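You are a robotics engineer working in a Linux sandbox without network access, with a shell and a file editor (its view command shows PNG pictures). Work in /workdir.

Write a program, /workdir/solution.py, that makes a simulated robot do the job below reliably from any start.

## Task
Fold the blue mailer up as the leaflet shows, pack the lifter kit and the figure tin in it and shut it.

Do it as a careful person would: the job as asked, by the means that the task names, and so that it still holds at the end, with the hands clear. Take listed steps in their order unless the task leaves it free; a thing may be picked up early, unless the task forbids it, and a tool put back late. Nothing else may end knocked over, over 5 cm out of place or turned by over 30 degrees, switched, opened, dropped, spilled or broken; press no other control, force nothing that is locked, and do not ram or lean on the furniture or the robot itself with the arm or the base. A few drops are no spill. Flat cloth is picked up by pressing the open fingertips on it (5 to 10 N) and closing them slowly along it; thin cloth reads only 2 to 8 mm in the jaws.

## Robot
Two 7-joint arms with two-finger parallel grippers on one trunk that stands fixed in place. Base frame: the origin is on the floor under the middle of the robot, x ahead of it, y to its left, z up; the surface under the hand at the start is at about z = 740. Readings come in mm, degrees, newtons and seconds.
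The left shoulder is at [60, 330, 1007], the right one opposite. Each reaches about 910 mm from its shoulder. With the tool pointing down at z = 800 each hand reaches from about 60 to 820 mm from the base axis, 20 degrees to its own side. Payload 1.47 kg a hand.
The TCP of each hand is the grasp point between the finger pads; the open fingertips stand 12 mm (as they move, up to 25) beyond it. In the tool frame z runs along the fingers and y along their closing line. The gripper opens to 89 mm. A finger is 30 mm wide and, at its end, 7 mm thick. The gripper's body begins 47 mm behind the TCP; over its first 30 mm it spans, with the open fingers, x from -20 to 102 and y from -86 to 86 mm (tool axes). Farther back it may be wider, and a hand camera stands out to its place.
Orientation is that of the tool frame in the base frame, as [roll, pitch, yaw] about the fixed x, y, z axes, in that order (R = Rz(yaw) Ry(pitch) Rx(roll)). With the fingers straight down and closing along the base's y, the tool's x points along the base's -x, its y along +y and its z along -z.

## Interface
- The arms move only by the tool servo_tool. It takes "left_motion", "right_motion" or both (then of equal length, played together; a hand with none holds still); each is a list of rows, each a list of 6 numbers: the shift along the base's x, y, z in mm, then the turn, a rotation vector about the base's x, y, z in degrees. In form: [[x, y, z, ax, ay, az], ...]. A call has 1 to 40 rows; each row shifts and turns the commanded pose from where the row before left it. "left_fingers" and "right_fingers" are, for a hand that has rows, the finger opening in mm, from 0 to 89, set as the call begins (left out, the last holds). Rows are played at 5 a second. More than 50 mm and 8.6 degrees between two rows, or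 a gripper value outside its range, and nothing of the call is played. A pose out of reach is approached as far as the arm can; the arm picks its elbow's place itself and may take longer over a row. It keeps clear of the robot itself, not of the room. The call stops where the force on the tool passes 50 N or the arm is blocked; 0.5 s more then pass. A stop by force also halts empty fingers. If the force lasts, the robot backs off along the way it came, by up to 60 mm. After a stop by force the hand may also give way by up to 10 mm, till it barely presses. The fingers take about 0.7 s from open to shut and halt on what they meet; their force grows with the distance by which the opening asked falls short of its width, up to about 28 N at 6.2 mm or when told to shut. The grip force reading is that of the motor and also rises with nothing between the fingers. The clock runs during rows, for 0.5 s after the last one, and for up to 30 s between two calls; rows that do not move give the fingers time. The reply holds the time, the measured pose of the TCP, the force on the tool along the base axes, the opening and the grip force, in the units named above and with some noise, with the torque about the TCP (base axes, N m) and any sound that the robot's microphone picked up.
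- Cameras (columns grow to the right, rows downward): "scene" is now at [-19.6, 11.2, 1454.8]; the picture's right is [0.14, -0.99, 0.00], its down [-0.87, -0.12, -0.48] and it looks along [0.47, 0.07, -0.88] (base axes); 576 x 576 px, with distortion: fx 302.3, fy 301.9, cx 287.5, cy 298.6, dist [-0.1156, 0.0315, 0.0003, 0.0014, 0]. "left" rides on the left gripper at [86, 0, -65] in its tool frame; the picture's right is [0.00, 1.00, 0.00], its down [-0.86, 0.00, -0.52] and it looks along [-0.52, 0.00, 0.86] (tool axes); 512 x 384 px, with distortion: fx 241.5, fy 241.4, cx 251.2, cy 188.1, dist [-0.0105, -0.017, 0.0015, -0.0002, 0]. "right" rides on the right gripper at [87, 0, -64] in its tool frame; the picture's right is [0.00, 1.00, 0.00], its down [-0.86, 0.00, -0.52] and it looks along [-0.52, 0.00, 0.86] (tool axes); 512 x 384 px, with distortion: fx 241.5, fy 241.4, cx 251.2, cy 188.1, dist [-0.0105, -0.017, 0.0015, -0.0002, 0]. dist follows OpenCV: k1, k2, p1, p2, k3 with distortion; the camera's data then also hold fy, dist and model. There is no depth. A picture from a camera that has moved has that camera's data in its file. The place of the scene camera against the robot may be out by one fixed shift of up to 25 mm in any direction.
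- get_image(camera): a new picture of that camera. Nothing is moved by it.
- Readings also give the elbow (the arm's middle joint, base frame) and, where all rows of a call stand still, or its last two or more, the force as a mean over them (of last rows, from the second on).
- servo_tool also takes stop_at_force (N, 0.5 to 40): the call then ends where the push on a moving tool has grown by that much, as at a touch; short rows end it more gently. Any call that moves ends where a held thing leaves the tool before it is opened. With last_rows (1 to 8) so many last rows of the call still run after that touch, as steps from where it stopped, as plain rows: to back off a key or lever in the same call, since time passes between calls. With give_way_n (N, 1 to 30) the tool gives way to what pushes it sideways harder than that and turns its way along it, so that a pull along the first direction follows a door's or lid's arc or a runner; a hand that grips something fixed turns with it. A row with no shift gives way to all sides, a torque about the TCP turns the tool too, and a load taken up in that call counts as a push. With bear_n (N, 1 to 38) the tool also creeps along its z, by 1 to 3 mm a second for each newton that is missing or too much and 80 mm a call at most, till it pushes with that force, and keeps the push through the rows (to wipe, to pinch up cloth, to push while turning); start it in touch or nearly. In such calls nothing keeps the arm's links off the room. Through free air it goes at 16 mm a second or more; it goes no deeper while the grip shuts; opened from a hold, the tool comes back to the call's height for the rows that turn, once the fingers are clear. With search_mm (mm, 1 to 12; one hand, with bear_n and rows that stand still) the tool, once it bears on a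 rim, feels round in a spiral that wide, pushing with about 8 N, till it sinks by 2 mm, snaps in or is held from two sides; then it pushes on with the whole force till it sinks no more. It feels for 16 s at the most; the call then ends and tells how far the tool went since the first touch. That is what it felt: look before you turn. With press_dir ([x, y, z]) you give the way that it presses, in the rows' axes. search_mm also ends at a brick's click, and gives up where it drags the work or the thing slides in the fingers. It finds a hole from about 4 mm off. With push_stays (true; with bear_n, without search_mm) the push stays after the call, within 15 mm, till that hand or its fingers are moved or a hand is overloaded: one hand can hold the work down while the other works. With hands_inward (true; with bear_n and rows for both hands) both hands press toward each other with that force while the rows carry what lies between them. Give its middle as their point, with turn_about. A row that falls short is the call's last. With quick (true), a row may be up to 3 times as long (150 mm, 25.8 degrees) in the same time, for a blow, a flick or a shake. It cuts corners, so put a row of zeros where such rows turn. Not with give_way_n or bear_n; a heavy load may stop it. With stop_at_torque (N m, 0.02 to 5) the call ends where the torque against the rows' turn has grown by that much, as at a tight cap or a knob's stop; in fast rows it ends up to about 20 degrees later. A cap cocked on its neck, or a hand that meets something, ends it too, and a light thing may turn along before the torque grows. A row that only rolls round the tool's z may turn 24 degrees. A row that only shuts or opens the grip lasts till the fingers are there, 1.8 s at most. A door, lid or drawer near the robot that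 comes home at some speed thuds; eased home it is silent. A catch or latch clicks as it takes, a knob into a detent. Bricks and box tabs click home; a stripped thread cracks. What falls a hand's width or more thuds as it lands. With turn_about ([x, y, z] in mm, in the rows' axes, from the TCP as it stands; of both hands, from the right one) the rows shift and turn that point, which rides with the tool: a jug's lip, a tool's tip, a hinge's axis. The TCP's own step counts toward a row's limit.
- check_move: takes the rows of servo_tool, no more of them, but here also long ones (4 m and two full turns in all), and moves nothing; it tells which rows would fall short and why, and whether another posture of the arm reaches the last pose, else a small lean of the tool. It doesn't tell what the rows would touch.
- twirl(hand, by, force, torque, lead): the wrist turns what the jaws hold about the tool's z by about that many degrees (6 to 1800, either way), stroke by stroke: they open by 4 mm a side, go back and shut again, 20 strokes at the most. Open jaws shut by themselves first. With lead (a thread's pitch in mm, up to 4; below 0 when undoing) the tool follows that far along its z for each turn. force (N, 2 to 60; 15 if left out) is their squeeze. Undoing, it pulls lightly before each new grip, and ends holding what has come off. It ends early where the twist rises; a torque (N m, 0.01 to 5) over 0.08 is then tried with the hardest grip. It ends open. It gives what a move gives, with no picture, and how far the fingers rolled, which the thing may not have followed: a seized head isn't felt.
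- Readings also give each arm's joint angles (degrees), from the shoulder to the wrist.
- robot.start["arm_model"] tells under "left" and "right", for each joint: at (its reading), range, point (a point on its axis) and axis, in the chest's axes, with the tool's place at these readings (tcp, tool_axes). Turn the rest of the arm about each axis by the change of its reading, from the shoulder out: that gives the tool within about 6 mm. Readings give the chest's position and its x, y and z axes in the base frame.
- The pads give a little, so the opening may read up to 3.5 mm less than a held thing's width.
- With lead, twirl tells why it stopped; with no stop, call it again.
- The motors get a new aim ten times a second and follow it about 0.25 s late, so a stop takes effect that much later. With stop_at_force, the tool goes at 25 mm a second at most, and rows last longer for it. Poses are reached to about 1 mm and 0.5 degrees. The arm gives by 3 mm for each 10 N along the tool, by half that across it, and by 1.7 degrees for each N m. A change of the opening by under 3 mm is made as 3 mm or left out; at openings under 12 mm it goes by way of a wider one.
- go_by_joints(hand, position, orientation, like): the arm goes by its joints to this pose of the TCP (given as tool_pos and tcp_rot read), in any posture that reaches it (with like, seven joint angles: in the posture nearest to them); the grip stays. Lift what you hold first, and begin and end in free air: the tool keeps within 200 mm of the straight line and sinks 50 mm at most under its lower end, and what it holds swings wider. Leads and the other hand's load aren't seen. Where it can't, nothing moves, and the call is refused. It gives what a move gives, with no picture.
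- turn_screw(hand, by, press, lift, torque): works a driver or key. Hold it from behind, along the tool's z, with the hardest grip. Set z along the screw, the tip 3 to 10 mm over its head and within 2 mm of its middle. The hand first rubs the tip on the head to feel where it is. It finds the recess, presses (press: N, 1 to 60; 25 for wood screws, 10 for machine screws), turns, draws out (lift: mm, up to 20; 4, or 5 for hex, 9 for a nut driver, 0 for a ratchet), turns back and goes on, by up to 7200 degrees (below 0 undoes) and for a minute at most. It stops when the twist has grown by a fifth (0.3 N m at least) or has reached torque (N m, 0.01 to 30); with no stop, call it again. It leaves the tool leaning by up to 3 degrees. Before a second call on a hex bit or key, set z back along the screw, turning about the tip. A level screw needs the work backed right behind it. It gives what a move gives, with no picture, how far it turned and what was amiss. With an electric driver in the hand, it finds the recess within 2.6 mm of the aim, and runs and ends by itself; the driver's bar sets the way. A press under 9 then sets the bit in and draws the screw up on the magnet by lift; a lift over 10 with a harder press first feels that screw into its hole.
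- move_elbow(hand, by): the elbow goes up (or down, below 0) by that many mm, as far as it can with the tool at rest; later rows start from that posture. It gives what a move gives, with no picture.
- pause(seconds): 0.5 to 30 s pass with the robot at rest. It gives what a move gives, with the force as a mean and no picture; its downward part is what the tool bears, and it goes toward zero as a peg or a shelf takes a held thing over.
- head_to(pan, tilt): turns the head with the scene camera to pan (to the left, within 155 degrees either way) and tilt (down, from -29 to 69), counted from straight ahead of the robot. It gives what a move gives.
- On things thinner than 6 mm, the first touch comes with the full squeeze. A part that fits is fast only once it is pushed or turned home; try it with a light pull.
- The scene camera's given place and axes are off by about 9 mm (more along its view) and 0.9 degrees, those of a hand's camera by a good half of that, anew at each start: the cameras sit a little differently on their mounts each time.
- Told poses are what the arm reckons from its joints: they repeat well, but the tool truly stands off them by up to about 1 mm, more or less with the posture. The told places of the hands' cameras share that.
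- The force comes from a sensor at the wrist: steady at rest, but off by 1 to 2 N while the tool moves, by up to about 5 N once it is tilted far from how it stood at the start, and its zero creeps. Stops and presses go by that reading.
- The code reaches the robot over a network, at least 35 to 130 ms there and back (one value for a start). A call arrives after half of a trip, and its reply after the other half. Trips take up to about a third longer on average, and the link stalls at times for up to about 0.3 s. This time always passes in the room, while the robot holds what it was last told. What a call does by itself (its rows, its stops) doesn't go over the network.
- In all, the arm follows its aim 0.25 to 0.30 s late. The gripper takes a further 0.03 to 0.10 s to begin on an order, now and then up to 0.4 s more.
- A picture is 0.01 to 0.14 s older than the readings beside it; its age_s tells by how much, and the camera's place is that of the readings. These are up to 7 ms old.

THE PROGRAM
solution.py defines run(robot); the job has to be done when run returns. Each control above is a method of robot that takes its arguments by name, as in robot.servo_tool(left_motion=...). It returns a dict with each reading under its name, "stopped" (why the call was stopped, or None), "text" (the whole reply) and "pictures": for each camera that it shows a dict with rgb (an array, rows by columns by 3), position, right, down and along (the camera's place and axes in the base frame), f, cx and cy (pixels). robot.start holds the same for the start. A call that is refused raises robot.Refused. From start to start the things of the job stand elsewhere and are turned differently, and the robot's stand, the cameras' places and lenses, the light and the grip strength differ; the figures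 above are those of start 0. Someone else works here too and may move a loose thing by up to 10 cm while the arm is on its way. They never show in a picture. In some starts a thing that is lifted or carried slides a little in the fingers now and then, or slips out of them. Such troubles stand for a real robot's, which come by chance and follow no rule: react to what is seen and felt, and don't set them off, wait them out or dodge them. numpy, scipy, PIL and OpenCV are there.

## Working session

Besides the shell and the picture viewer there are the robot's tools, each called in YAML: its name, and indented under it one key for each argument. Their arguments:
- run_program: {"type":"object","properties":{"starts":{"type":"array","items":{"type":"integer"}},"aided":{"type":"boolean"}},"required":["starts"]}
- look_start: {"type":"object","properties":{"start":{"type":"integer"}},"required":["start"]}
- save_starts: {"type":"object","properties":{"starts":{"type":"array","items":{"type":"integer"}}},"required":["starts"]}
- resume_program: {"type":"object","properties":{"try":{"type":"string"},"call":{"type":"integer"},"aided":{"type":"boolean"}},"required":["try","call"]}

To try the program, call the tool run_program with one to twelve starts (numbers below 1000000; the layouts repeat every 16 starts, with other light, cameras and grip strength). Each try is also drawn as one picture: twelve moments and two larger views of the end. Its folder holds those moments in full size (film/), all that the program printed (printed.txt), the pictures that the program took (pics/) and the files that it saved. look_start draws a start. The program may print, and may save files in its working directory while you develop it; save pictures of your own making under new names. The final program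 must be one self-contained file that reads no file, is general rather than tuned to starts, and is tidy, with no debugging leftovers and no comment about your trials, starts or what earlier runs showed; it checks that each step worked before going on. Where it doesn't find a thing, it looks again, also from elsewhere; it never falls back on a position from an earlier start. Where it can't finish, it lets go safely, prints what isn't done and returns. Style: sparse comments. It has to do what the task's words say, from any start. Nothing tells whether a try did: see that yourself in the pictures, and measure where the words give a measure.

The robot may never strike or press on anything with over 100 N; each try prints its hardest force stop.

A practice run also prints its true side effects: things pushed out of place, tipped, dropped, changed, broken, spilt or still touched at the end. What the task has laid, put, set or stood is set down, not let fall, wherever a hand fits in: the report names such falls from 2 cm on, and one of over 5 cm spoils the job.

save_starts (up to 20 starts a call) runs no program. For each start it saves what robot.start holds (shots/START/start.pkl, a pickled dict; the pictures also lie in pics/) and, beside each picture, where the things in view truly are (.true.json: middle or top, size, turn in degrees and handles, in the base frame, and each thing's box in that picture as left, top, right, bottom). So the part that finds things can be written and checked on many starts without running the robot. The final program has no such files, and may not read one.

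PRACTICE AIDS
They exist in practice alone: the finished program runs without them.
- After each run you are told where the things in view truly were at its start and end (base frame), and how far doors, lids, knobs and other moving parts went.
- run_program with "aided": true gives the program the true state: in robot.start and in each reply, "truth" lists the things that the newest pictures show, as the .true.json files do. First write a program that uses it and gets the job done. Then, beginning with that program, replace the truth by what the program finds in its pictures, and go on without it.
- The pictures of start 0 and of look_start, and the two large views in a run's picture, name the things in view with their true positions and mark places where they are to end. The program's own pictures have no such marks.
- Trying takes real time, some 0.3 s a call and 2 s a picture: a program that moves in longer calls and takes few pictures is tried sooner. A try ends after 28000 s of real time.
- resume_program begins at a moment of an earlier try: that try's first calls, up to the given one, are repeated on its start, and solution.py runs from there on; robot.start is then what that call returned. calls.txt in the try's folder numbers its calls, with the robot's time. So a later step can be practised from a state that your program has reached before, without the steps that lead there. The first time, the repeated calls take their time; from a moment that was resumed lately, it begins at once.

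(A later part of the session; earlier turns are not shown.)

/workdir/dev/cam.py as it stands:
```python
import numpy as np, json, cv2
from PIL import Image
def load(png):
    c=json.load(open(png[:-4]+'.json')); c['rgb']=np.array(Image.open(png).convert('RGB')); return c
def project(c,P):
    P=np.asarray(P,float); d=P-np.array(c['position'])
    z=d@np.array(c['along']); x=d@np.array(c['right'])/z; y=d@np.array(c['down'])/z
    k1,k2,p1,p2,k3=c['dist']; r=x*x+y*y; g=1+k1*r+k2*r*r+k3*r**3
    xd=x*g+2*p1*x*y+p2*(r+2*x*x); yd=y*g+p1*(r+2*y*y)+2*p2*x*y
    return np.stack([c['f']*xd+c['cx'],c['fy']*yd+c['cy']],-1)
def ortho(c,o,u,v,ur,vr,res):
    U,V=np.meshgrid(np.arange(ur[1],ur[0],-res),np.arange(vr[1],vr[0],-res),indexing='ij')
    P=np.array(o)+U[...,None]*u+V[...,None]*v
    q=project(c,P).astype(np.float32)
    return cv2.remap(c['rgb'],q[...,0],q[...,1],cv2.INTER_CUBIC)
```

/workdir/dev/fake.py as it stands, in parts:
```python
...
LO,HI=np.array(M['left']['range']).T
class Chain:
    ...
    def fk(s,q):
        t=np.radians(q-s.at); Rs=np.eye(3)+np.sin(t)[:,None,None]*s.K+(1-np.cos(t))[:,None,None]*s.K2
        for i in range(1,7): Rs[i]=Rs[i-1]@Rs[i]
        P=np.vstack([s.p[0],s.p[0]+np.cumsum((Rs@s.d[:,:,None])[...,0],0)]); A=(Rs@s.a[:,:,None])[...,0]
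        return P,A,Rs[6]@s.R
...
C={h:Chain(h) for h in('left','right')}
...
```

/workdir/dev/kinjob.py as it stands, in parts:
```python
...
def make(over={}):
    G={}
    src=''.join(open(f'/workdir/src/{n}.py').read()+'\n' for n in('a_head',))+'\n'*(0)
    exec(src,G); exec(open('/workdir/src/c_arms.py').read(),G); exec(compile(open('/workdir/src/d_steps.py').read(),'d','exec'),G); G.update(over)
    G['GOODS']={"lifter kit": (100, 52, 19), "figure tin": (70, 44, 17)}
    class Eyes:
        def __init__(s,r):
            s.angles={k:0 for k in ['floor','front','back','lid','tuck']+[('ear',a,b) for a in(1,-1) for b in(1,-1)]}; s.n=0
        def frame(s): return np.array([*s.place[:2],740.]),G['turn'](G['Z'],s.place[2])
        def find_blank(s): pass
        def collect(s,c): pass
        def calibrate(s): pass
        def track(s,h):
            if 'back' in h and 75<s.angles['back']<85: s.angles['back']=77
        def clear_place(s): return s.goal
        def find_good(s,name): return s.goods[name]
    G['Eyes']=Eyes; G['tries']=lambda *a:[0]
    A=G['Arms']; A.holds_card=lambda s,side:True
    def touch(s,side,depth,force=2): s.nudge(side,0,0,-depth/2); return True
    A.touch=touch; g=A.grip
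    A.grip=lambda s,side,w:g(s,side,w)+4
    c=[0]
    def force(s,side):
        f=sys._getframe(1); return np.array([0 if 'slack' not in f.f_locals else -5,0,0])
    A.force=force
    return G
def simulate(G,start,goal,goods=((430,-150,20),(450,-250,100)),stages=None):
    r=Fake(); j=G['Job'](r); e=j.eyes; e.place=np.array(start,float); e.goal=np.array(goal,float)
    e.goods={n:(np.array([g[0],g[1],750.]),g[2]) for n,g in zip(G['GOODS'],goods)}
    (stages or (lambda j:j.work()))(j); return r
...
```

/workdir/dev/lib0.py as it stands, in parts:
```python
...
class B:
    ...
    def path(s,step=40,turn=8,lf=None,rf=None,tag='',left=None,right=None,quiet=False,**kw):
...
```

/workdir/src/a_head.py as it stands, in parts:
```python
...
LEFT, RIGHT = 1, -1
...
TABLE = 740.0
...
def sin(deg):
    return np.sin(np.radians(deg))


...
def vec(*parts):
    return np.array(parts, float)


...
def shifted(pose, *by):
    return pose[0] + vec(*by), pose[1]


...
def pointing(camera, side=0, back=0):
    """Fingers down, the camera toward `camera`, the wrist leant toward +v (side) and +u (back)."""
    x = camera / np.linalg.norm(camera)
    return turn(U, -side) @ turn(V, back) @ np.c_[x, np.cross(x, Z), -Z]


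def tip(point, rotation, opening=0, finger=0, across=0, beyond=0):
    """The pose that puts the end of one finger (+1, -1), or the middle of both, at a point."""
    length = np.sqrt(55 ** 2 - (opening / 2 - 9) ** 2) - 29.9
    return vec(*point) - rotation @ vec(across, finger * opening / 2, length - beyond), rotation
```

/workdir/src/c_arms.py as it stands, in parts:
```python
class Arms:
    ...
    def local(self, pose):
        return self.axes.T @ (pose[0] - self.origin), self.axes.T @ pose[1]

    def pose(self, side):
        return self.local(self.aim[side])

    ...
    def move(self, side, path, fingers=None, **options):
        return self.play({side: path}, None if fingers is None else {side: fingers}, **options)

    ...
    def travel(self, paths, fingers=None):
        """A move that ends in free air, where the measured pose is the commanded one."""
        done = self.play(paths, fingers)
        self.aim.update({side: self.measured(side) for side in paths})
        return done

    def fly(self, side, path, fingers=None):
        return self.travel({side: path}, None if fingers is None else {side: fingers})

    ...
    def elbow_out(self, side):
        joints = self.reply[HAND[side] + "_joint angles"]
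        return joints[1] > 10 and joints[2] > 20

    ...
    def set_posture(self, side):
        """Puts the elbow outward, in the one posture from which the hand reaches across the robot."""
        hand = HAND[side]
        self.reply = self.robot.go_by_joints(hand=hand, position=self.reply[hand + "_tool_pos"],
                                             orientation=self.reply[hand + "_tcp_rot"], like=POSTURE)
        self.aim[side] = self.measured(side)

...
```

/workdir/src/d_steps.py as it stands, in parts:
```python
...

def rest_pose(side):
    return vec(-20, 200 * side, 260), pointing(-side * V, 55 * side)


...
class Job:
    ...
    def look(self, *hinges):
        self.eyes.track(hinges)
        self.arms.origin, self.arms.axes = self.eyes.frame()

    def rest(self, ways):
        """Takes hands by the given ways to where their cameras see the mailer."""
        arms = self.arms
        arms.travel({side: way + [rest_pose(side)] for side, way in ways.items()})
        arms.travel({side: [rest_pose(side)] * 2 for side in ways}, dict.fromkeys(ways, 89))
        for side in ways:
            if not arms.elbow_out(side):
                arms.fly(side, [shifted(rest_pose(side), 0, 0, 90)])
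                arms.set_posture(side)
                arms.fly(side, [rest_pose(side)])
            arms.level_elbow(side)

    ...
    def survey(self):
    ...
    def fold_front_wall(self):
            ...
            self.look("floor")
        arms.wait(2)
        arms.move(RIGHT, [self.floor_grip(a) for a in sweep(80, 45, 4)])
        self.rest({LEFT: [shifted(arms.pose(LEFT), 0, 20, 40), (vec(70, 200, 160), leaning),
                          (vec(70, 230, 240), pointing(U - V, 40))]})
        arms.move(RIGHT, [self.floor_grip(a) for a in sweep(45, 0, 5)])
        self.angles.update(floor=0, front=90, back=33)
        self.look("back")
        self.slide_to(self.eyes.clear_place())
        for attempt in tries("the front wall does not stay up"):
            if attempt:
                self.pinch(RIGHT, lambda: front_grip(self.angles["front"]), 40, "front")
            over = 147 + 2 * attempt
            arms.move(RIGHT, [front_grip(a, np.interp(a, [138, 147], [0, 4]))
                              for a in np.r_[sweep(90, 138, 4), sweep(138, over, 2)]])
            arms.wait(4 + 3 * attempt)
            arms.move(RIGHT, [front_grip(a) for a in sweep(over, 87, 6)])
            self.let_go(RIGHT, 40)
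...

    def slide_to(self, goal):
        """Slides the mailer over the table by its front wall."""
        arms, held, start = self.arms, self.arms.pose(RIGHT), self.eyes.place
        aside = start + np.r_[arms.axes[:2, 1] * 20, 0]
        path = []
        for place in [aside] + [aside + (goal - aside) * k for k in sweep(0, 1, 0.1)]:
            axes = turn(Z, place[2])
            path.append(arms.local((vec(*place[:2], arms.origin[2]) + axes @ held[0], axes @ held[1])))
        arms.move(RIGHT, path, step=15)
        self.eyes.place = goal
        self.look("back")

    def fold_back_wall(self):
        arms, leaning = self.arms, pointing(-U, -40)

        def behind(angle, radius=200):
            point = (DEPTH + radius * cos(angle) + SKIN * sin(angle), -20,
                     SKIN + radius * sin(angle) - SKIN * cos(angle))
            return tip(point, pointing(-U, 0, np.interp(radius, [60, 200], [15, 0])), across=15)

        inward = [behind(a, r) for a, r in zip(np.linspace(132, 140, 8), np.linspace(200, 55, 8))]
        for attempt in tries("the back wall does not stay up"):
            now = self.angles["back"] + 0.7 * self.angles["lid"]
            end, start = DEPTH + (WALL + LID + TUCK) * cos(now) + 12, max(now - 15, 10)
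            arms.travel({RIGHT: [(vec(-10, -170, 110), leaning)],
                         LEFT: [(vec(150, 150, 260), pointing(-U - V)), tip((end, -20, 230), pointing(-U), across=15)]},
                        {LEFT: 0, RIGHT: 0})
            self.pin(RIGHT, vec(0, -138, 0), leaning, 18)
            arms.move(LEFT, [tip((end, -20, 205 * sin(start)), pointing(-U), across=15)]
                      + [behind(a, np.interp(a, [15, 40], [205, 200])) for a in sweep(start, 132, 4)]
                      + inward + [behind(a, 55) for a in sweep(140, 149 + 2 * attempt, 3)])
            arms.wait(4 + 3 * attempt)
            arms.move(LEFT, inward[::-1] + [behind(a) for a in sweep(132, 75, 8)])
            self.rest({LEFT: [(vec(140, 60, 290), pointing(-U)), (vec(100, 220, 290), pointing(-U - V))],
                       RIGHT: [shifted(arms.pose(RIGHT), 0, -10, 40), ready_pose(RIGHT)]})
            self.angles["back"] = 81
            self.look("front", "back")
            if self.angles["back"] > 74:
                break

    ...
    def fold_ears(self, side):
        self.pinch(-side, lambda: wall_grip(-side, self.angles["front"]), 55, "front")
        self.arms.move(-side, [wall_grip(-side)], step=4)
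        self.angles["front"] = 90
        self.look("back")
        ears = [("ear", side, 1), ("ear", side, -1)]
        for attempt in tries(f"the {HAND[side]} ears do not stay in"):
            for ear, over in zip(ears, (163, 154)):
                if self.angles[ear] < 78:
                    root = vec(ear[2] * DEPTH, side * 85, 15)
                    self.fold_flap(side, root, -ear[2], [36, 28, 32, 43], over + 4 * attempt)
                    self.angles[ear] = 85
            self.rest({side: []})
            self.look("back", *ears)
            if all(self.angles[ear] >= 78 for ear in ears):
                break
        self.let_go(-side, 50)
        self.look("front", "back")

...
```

```bash
cd /workdir; python3 - <<'E'
import re
p='src/d_steps.py'; s=open(p).read()
s=s.replace('''def rest_pose(side):
    return vec(-20, 200 * side, 260), pointing(-side * V, 55 * side)
''','''def rest_pose(side, middle):
    """In the base frame, with the mailer in the hand camera's view."""
    return vec(np.clip(middle[0] - 20, 345, 430), middle[1] + 200 * side, TABLE + 260), pointing(-side * V, 55 * side)
''')
s=s.replace('''        arms.travel({side: way + [rest_pose(side)] for side, way in ways.items()})
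        arms.travel({side: [rest_pose(side)] * 2 for side in ways}, dict.fromkeys(ways, 89))
        for side in ways:
            if not arms.elbow_out(side):
                arms.fly(side, [shifted(rest_pose(side), 0, 0, 90)])
                arms.set_posture(side)
                arms.fly(side, [rest_pose(side)])
''','''        goals = {side: arms.local(rest_pose(side, arms.origin)) for side in ways}
        arms.travel({side: way + [goals[side]] for side, way in ways.items()})
        arms.travel({side: [goal] * 2 for side, goal in goals.items()}, dict.fromkeys(ways, 89))
        for side, goal in goals.items():
            if not arms.elbow_out(side):
                arms.fly(side, [shifted(goal, 0, 0, 90)])
                arms.set_posture(side)
                arms.fly(side, [goal])
''')
s=s.replace('''        self.slide_to(self.eyes.clear_place())
''','''        self.slide_to(RIGHT, self.eyes.clear_place(flat=True))
''')
s=s.replace('''    def slide_to(self, goal):
        """Slides the mailer over the table by its front wall."""
        arms, held, start = self.arms, self.arms.pose(RIGHT), self.eyes.place
        aside = start + np.r_[arms.axes[:2, 1] * 20, 0]
''','''    def slide_to(self, side, goal):
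        """Slides the mailer over the table by its front wall, first away from the goods."""
        arms, held, start = self.arms, self.arms.pose(side), self.eyes.place
        aside = start + np.r_[arms.axes[:2, 1] * 20, 0]
''')
s=s.replace("        arms.move(RIGHT, path, step=15)\n        self.eyes.place = goal","        arms.move(side, path, step=15)\n        self.eyes.place = goal")
s=s.replace("return tip(point, pointing(-U, 0, np.interp(radius, [60, 200], [15, 0])), across=15)",
 "return tip(point, pointing(-U, 20, np.interp(radius, [60, 200], [15, 0])), across=15)")
s=s.replace("tip((end, -20, 230), pointing(-U), across=15)]}","tip((end, -20, 230), pointing(-U, 20), across=15)]}")
s=s.replace("arms.move(LEFT, [tip((end, -20, 205 * sin(start)), pointing(-U), across=15)]","arms.move(LEFT, [tip((end, -20, 205 * sin(start)), pointing(-U, 20), across=15)]")
s=s.replace("self.rest({LEFT: [(vec(140, 60, 290), pointing(-U)), (vec(100, 220, 290), pointing(-U - V))],","self.rest({LEFT: [(vec(140, 60, 290), pointing(-U, 20)), (vec(100, 220, 290), pointing(-U - V, 30))],")
s=s.replace("LEFT: [(vec(150, 150, 260), pointing(-U - V)), tip(","LEFT: [(vec(120, 150, 260), pointing(-U - V, 30)), tip(")
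s=s.replace('''        self.angles["front"] = 90
        self.look("back")
        ears =''','''        self.angles["front"] = 90
        self.look("back")
        if side == RIGHT:
            self.slide_to(LEFT, self.eyes.clear_place(flat=False))
            self.rest({RIGHT: []})
        ears =''')
open(p,'w').write(s)
p='dev/kinjob.py'; s=open(p).read()
s=s.replace("def clear_place(s): return s.goal","def clear_place(s,flat): return s.goal if flat else s.goal2")
s=s.replace("stages=None):","stages=None,goal2=None):").replace("e.goal=np.array(goal,float)","e.goal=np.array(goal,float); e.goal2=np.array(goal if goal2 is None else goal2,float)")
open(p,'w').write(s)
E
cat > dev/k2.py <<'E'
import sys; sys.path.insert(0,'/workdir/dev')
from kinjob import *
from multiprocessing import Pool
G=make(eval(sys.argv[2]) if len(sys.argv)>2 else {})
def stA(j): j.survey(); j.fold_front_wall(); j.fold_back_wall()
def code(p):
    goods=((440,min(p[1]-330,-100),20),(470,min(p[1]-420,-180),100))
    if sys.argv[1]=='A':
        r=simulate(G,(390,130,0),p,stages=stA); L=r.log; L=L[[i for i,l in enumerate(L) if 'slide_to' in l[0]][0]:]
    else:
        r=simulate(G,(390,130,0),(380,160,-2),goods=goods,goal2=p); L=r.log; L=L[[i for i,l in enumerate(L) if 'slide_to' in l[0]][-1]:]
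    s=''
    S=[l for l in L if l[2]>3]
    if S: s+='S'+S[0][1][0]+S[0][0].split(':')[0][-4:]+' '
    g=min(l[5] for l in L)
    if g<165: s+=f'g{g:.0f} '
    sw=min(l[4] for l in L)
    if sw<-35: s+=f'w{sw:.0f} '
    if max(l[6] for l in L)>32: s+='J '
    js=set()
    for l in L:
        for i in range(7):
            if min(l[3][i]-LO[i],HI[i]-l[3][i])<1: js.add(l[1][0]+str(i+1))
    return (s+''.join(sorted(js)))[:20]
if __name__=='__main__':
    ys=[290,250,210,170,130,90,50]
    with Pool(2) as P:
        for yaw in (-12,-6,0,6,12):
            print('yaw',yaw,'   y=',ys)
            for x in (450,420,390,360,330,300):
                print(x,'|'.join(f'{c:20s}' for c in P.map(code,[(x,y,yaw) for y in ys])))
E
python3 dev/k2.py A; python3 dev/k2.py B
```

```text
yaw -12    y= [290, 250, 210, 170, 130, 90, 50]
450 Srwall              |                    |                    |                    |Slwall w-159 l4l7   |Slwall w-128 l4     |Slwall J l7         
420                     |                    |J                   |J                   |                    |                    |w-115               
390                     |                    |                    |J                   |J                   |                    |                    
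360                     |                    |J                   |J                   |J                   |                    |J                   
330                     |                    |J                   |J                   |J                   |J                   |J                   
300                     |                    |                    |J                   |w-38 J              |J                   |J r4                
yaw -6    y= [290, 250, 210, 170, 130, 90, 50]
450 Srwall w-144 r4     |Srwall              |                    |                    |                    |Slwall w-117 J l4   |Slwall w-134 l4     
420 Srwall g165 w-137 r4|                    |                    |                    |                    |                    |                    
390                     |                    |                    |                    |                    |                    |                    
360                     |J                   |J                   |                    |                    |                    |                    
330                     |J                   |J                   |J                   |J                   |J                   |                    
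300                     |                    |J                   |J                   |J                   |J                   |r4                  
yaw 0    y= [290, 250, 210, 170, 130, 90, 50]
450 Srwall              |Srwall w-129        |Srwall w-136 r4     |                    |                    |                    |w-114 J             
420 Srwall w-143 r4     |Srwall w-135 r4     |                    |                    |                    |                    |                    
390 Srwall              |                    |                    |                    |                    |                    |                    
360                     |                    |                    |                    |                    |                    |                    
330                     |                    |                    |                    |                    |                    |                    
300                     |                    |                    |                    |                    |                    |                    
yaw 6    y= [290, 250, 210, 170, 130, 90, 50]
450 Srwall w-148 r4     |Srwall              |Srwall              |Srwall w-136 r4     |                    |                    |                    
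420 Srwall              |Srwall              |Srwall              |                    |                    |                    |                    
390 Srwall w-142 r4     |Srwall w-136 r4     |                    |                    |                    |                    |                    
360 Srwall g161 w-137 r4|                    |                    |                    |                    |                    |                    
330                     |                    |                    |                    |                    |                    |                    
300                     |                    |                    |                    |                    |                    |                    
yaw 12    y= [290, 250, 210, 170, 130, 90, 50]
450 Srwall              |Srwall              |Srwall w-145 r4     |Srwall              |Srwall              |                    |                    
420 Srwall w-148 r4     |Srwall w-145 r4     |Srwall w-142 r4     |Srwall              |                    |                    |                    
390 Srwall              |Srwall              |Srwall              |                    |                    |                    |                    
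360 Srwall w-142 r4     |Srwall w-135 r4     |                    |                    |                    |                    |                    
330 Srwall J            |                    |                    |                    |                    |                    |                    
300                     |                    |                    |                    |                    |                    |                    
yaw -12    y= [290, 250, 210, 170, 130, 90, 50]
450 Slflap w-180 J l2l7r|Slside l2l7         |l7                  |                    |                    |                    |                    
420 Slflap w-126 J l2l7 |Slside J l2l7       |l7                  |                    |J                   |J                   |w-36 J              
390 Slflap l2l7         |Slside l2l7         |l7                  |J                   |J                   |w-35 J              |J                   
360 Slflap l2l7         |Slside l2l7         |J l7r5              |J                   |w-41                |r4                  |Srflap J r2r4       
330 Slflap l2l7         |Slflap l2l7         |J l7                |J                   |J r4                |Srflap w-41 J r1r2r4|Srflap J r2r4       
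300 Slflap g145 l2l7    |Slflap g159 l2l7    |J l2l7              |J l7                |Srflap J r2r4       |Srflap w-52 J r1r2r4|Srflap J r2r4       
yaw -6    y= [290, 250, 210, 170, 130, 90, 50]
450 Slside w-180 l2l7r4 |l7                  |                    |                    |                    |                    |J                   
420 Slside J l2l7       |l7                  |                    |                    |                    |J                   |                    
390 Slside l2l7         |l7                  |                    |                    |J                   |                    |                    
360 Slflap l2l7         |l7                  |J l2l7              |                    |J                   |J                   |r4                  
330 Slflap l2l7         |l2l7                |Srtuck g96 w-180 J r|J                   |w-38 J              |Srflap J r4         |Srflap J r2r4       
300 Slflap g147 l2l7    |Slflap g164 l2l4l7  |J l2l4l7            |J l2l7              |J r4                |Srflap J l2r2r4     |Srflap J r2r4       
yaw 0    y= [290, 250, 210, 170, 130, 90, 50]
450 Srinch w-179 J l7r4 |Srover              |                    |                    |                    |                    |J                   
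420 Srover w-154 J l7r4 |                    |                    |l2                  |                    |                    |                    
390 l7                  |                    |l2                  |                    |                    |                    |                    
360 l2l7                |                    |                    |                    |                    |                    |                    
330 Slflap l2l7         |l2l7                |l2l7                |J l2                |J                   |J                   |                    
300 Slflap g152 l2l4l7  |l2l4l7              |l2l4l7              |J l2l4              |J l4                |Srflap l4r4         |Srflap J l4r2r4     
yaw 6    y= [290, 250, 210, 170, 130, 90, 50]
450 Srinch w-179 l2r4   |Srinch g161 w-159 J |Srover J            |                    |                    |                    |                    
420 Srinch w-129 J r4   |Srover w-135 r4     |l2                  |                    |                    |                    |                    
390 Srover w-152 J r4   |                    |                    |                    |                    |                    |                    
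360 l2                  |l2                  |                    |                    |l2                  |                    |                    
330 l2l7                |l2                  |l2                  |J l2l4              |l4                  |l4                  |Slflap l1l4         
300 Slflap g158 l2l4l7  |l1l2l4l7            |Slflap l1l2l4l7     |Slflap J l1l2l4l7   |Slrest J l1l2l4l7   |Slrest J l1l2l4l7   |Slrest J l1l2l4     
yaw 12    y= [290, 250, 210, 170, 130, 90, 50]
450 Srinch w-180 J r4   |Srinch w-175 J r4r7 |Srinch g153 w-180 J |Srover J            |                    |                    |                    
420 Srinch w-170 r4     |Srinch g156 w-175 J |Srover w-114 J r4   |                    |                    |                    |J                   
390 Srinch w-129 J l2   |Srover J            |l2                  |                    |l2                  |                    |l4                  
360 Srover w-151 J l2r4 |l2                  |l2                  |l2                  |l4                  |l4                  |Slflap l1l2l4       
330 l1l2                |l1l2l4l7            |Slflap l1l2l4l7     |Slflap J l1l4l7     |Slrest J l1l2l4l7   |Slrest J l1l2l4     |Slrest J l1l2l4     
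300 Slflap l1l2l4l7     |Slflap l1l2l4l7     |Sle_to l1l2l4l7     |Sle_to J l1l2l4l7   |Slrest J l1l2l4l5l6 |Slflap J l1l2l4l7   |Slflap J l1l2l4     
```

```bash
cd /workdir; ls runs/050_start0/pics | head -30; python3 - <<'E'
import sys,glob,pickle; sys.path.insert(0,'dev')
from cam import *
ims=[]
for r in ['049_start13','050_start0','050_start2','050_start5','050_start11','049_start9']:
    P=sorted(glob.glob(f'runs/{r}/pics/*.png'))[3:]
    if not P: continue
    c=load(P[0]); print(P[0])
    ims.append((c['rgb'],ortho(c,(0,0,740),np.array([1,0,0]),np.array([0,1,0]),(100,964),(-500,600),1.5)))
W=np.vstack([np.hstack([np.hstack(i) for i in ims[k:k+1]]) for k in range(3)])
Image.fromarray(W).save('/tmp/a.png'); print(W.shape)
E
```

```text
000_left.json
000_left.png
000_right.json
000_right.png
000_scene.json
000_scene.png
005_scene.json
005_scene.png
007_left.json
007_left.png
010_left.json
010_left.png
012_left.json
012_left.png
016_right.json
016_right.png
018_right.json
018_right.png
021_right.json
021_right.png
030_left.json
030_left.png
031_right.json
031_right.png
032_scene.json
032_scene.png
035_left.json
035_left.png
036_right.json
036_right.png
runs/049_start13/pics/005_scene.png
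runs/050_start0/pics/005_scene.png
runs/050_start2/pics/005_scene.png
runs/050_start5/pics/005_scene.png
runs/050_start11/pics/005_scene.png
(1728, 1310, 3)
```

View /tmp/a.png

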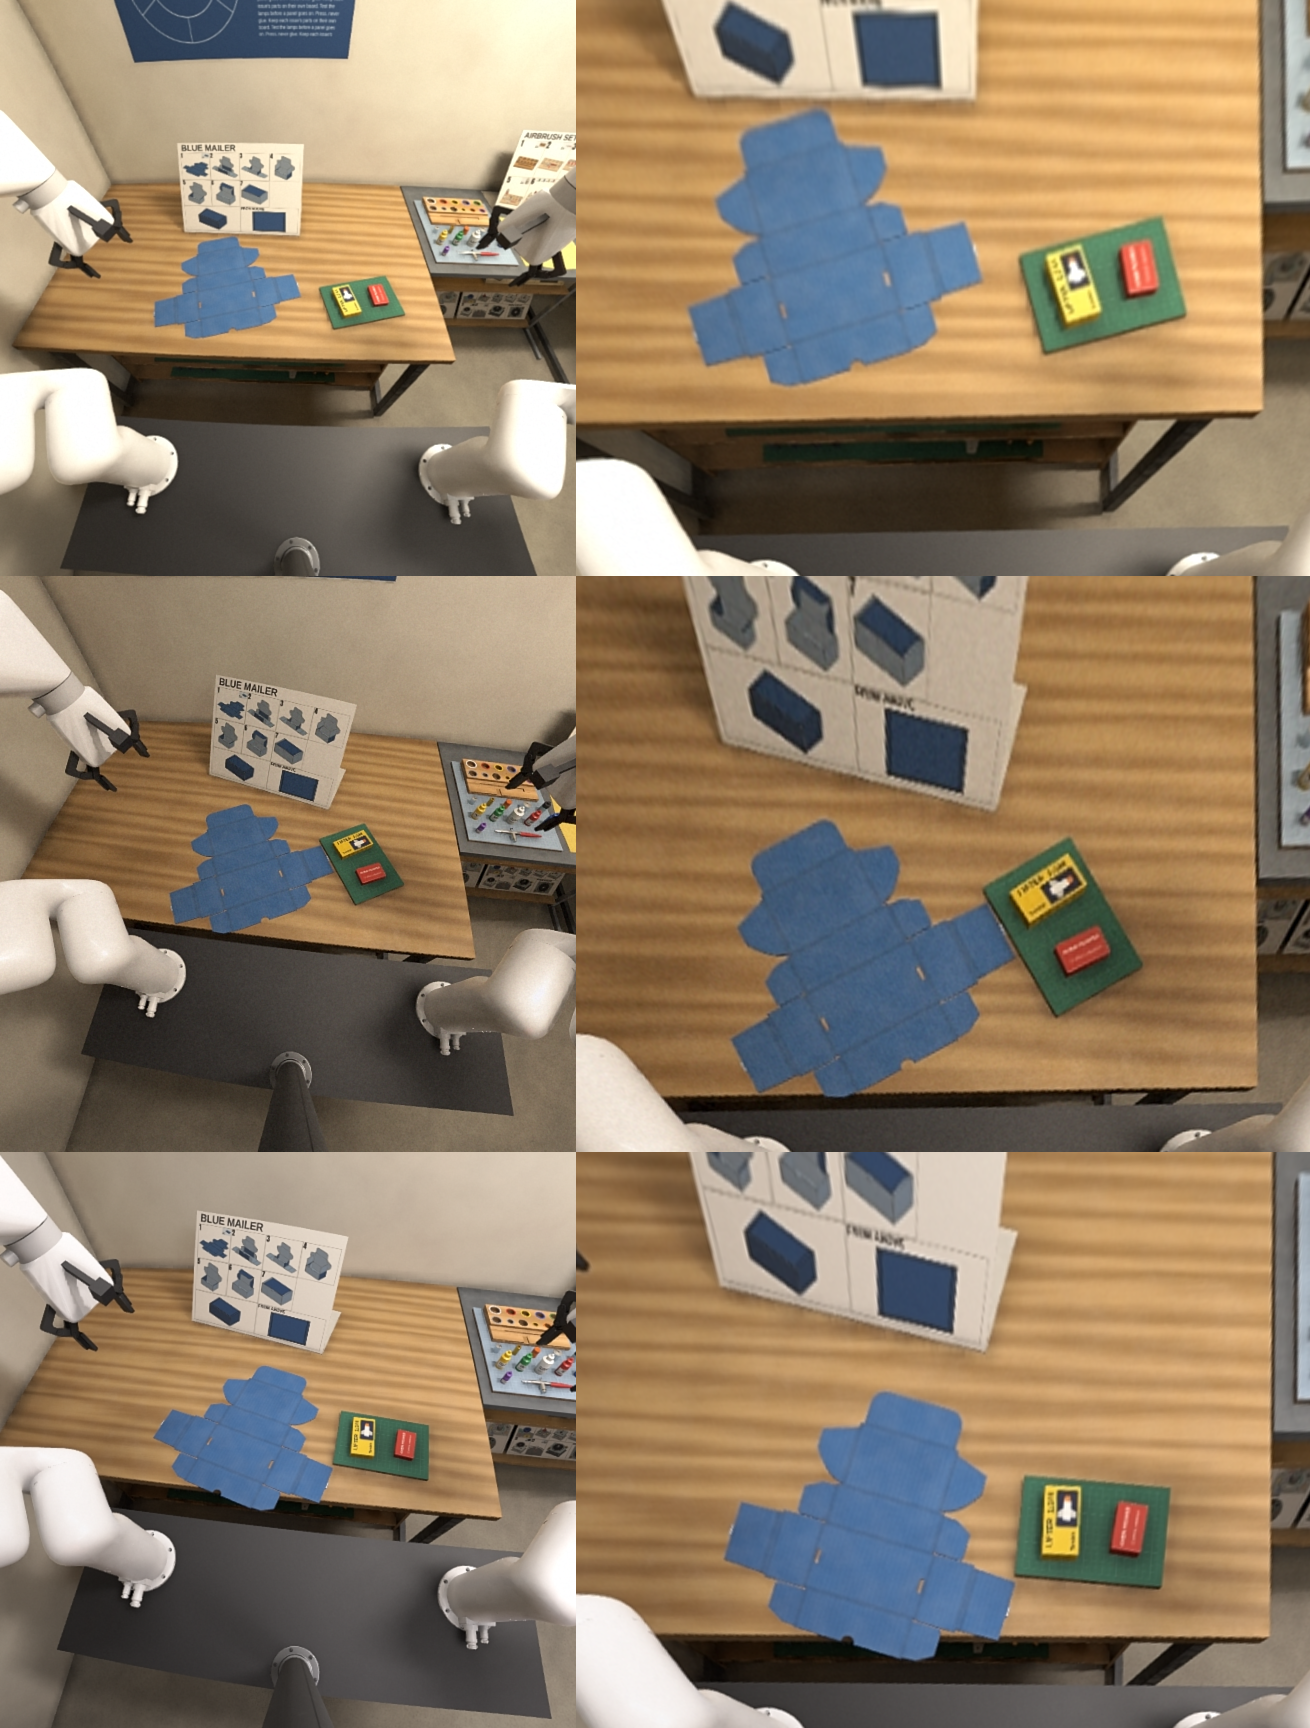

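```bash
cd /workdir; python3 - <<'E'
import sys,glob,pickle; sys.path.insert(0,'dev')
from cam import *
ims=[]
for s in range(16):
    c=load(f'shots/{s}/pics/000_scene.png')
    o=ortho(c,(0,0,740),np.array([1,0,0]),np.array([0,1,0]),(100,1100),(-700,1100),4).copy()
    for y in (600,700,800): o[:,(1100-y)//4]=(255,0,0)
    ims.append(o)
W=np.vstack([np.hstack(ims[k*4:k*4+4]) for k in range(4)])
Image.fromarray(W).save('/tmp/a.png'); print(W.shape)
E
```

```text
(1000, 1800, 3)
```

View /tmp/a.png

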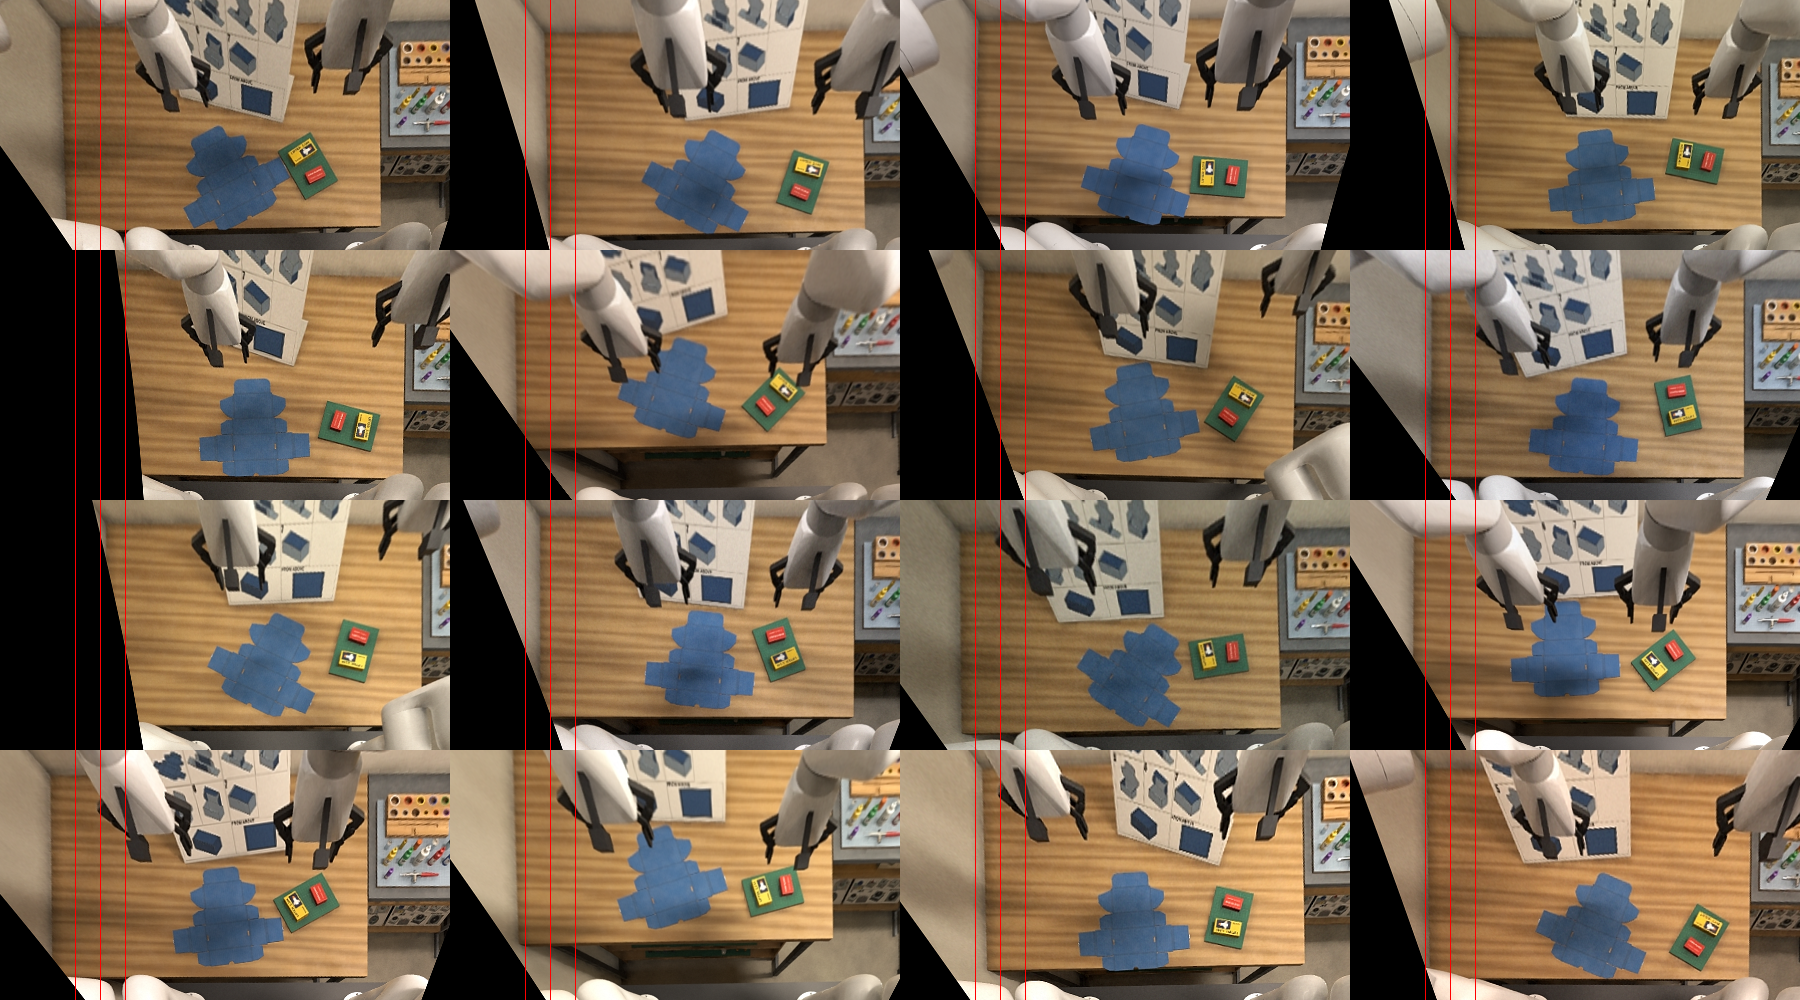

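```bash
cd /workdir; cat > dev/k5.py <<'E'
import sys; sys.path.insert(0,'/workdir/dev')
from kinjob import *
G=make(eval(sys.argv[1]) if len(sys.argv)>1 else {})
for s,p in [((303,73,3),(395,130,0)),((369,71,-26),(395,110,0)),((329,153,27),(380,240,0)),((523,218,16),(420,180,0))]:
    r=simulate(G,s,p); best={}
    for w,h,err,q,sw,gap,jump,el in r.log:
        P=C[h].fk(q)[0]; k=(h[0],w.split(':')[0]); y=np.abs(P[1:,1]).max(); i=np.abs(P[1:,1]).argmax()+1
        if y>best.get(k,(0,))[0]: best[k]=(round(y),i,P[i].round())
    print(s,p)
    for k,v in sorted(best.items(),key=lambda t:-t[1][0])[:7]: print('    ',k,v)
    print('   elbow min x',min(l[7][0] for l in r.log).round(),'min z',min(l[7][2] for l in r.log).round())
E
python3 dev/k5.py; python3 - <<'E'
import pickle,glob,numpy as np
for f in sorted(glob.glob('/workdir/runs/0[45]*/log.pkl')):
    L=pickle.load(open(f,'rb'))
    if len(L)>100: print(f,np.max([l['o']['left_elbow'][1] for l in L]),np.min([l['o']['right_elbow'][1] for l in L]))
E
```

```text
(303, 73, 3) (395, 130, 0)
     ('r', 'rest') (627, np.int64(3), array([  74., -627., 1017.]))
     ('l', 'fold_flap') (627, np.int64(3), array([ 44., 627., 992.]))
     ('l', 'roll_side') (627, np.int64(3), array([ 75., 627., 990.]))
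     ('l', 'rest') (626, np.int64(3), array([  34.,  626., 1023.]))
     ('r', 'fold_flap') (622, np.int64(2), array([  88., -622., 1013.]))
     ('l', 'survey') (620, np.int64(2), array([  47.,  620., 1050.]))
     ('r', 'roll_side') (620, np.int64(2), array([ 100., -620., 1002.]))
   elbow min x -106.0 min z 884.0
(369, 71, -26) (395, 110, 0)
     ('l', 'roll_side') (628, np.int64(3), array([ 59., 628., 998.]))
     ('l', 'rest') (627, np.int64(3), array([  38.,  627., 1021.]))
     ('r', 'rest') (627, np.int64(3), array([  72., -627., 1024.]))
     ('l', 'fold_flap') (627, np.int64(3), array([ 50., 627., 995.]))
     ('r', 'fold_flap') (623, np.int64(3), array([ 110., -623., 1014.]))
     ('r', 'roll_side') (622, np.int64(2), array([  78., -622.,  998.]))
     ('l', 'survey') (618, np.int64(2), array([  44.,  618., 1058.]))
   elbow min x -104.0 min z 886.0
(329, 153, 27) (380, 240, 0)
     ('l', 'roll_side') (663, np.int64(4), array([ 285.,  663., 1087.]))
     ('l', 'rest') (662, np.int64(4), array([ 287.,  662., 1092.]))
     ('l', 'fold_flap') (662, np.int64(4), array([ 284.,  662., 1087.]))
     ('l', 'hold_corner') (660, np.int64(4), array([ 284.,  660., 1089.]))
     ('l', 'survey') (623, np.int64(3), array([  67.,  623., 1060.]))
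     ('r', 'rest') (620, np.int64(2), array([  47., -620., 1049.]))
     ('l', 'pinch') (617, np.int64(4), array([ 274.,  617., 1119.]))
   elbow min x -192.0 min z 872.0
(523, 218, 16) (420, 180, 0)
     ('l', 'rest') (640, np.int64(4), array([ 362.,  640., 1113.]))
     ('l', 'roll_side') (628, np.int64(3), array([  53.,  628., 1012.]))
     ('l', 'fold_flap') (626, np.int64(3), array([ 64., 626., 978.]))
     ('l', 'hold_corner') (621, np.int64(3), array([  -2.,  621., 1000.]))
     ('l', 'survey') (619, np.int64(2), array([  51.,  619., 1052.]))
     ('r', 'rest') (618, np.int64(2), array([  57., -618., 1063.]))
     ('r', 'survey') (615, np.int64(2), array([  35., -615., 1072.]))
   elbow min x -86.0 min z 866.0
/workdir/runs/049_start13/log.pkl 627.0 -584.9
/workdir/runs/050_start0/log.pkl 619.1 -522.1
/workdir/runs/050_start11/log.pkl 625.0 -502.2
```

```bash
cd /workdir; python3 - <<'E'
import sys,glob,pickle; sys.path.insert(0,'dev')
from cam import *
ims=[]
for r in ['049_start13','050_start0','050_start2','050_start11']:
    c=load(sorted(glob.glob(f'runs/{r}/pics/*.png'))[3]); row=[]
    for z in (740,0):
        o=ortho(c,(0,0,z),np.array([1,0,0]),np.array([0,1,0]),(-500,1100),(300,1200),2).copy()
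        o=np.clip(o*1.5,0,255).astype(np.uint8)
        for y in (600,700,800,900,1000): o[::6,(1200-y)//2]=(255,0,0)
        row.append(o)
    ims.append(np.vstack(row))
W=np.hstack(ims)
Image.fromarray(W).save('/tmp/a.png'); print(W.shape)
E
```

```text
(1600, 1800, 3)
```

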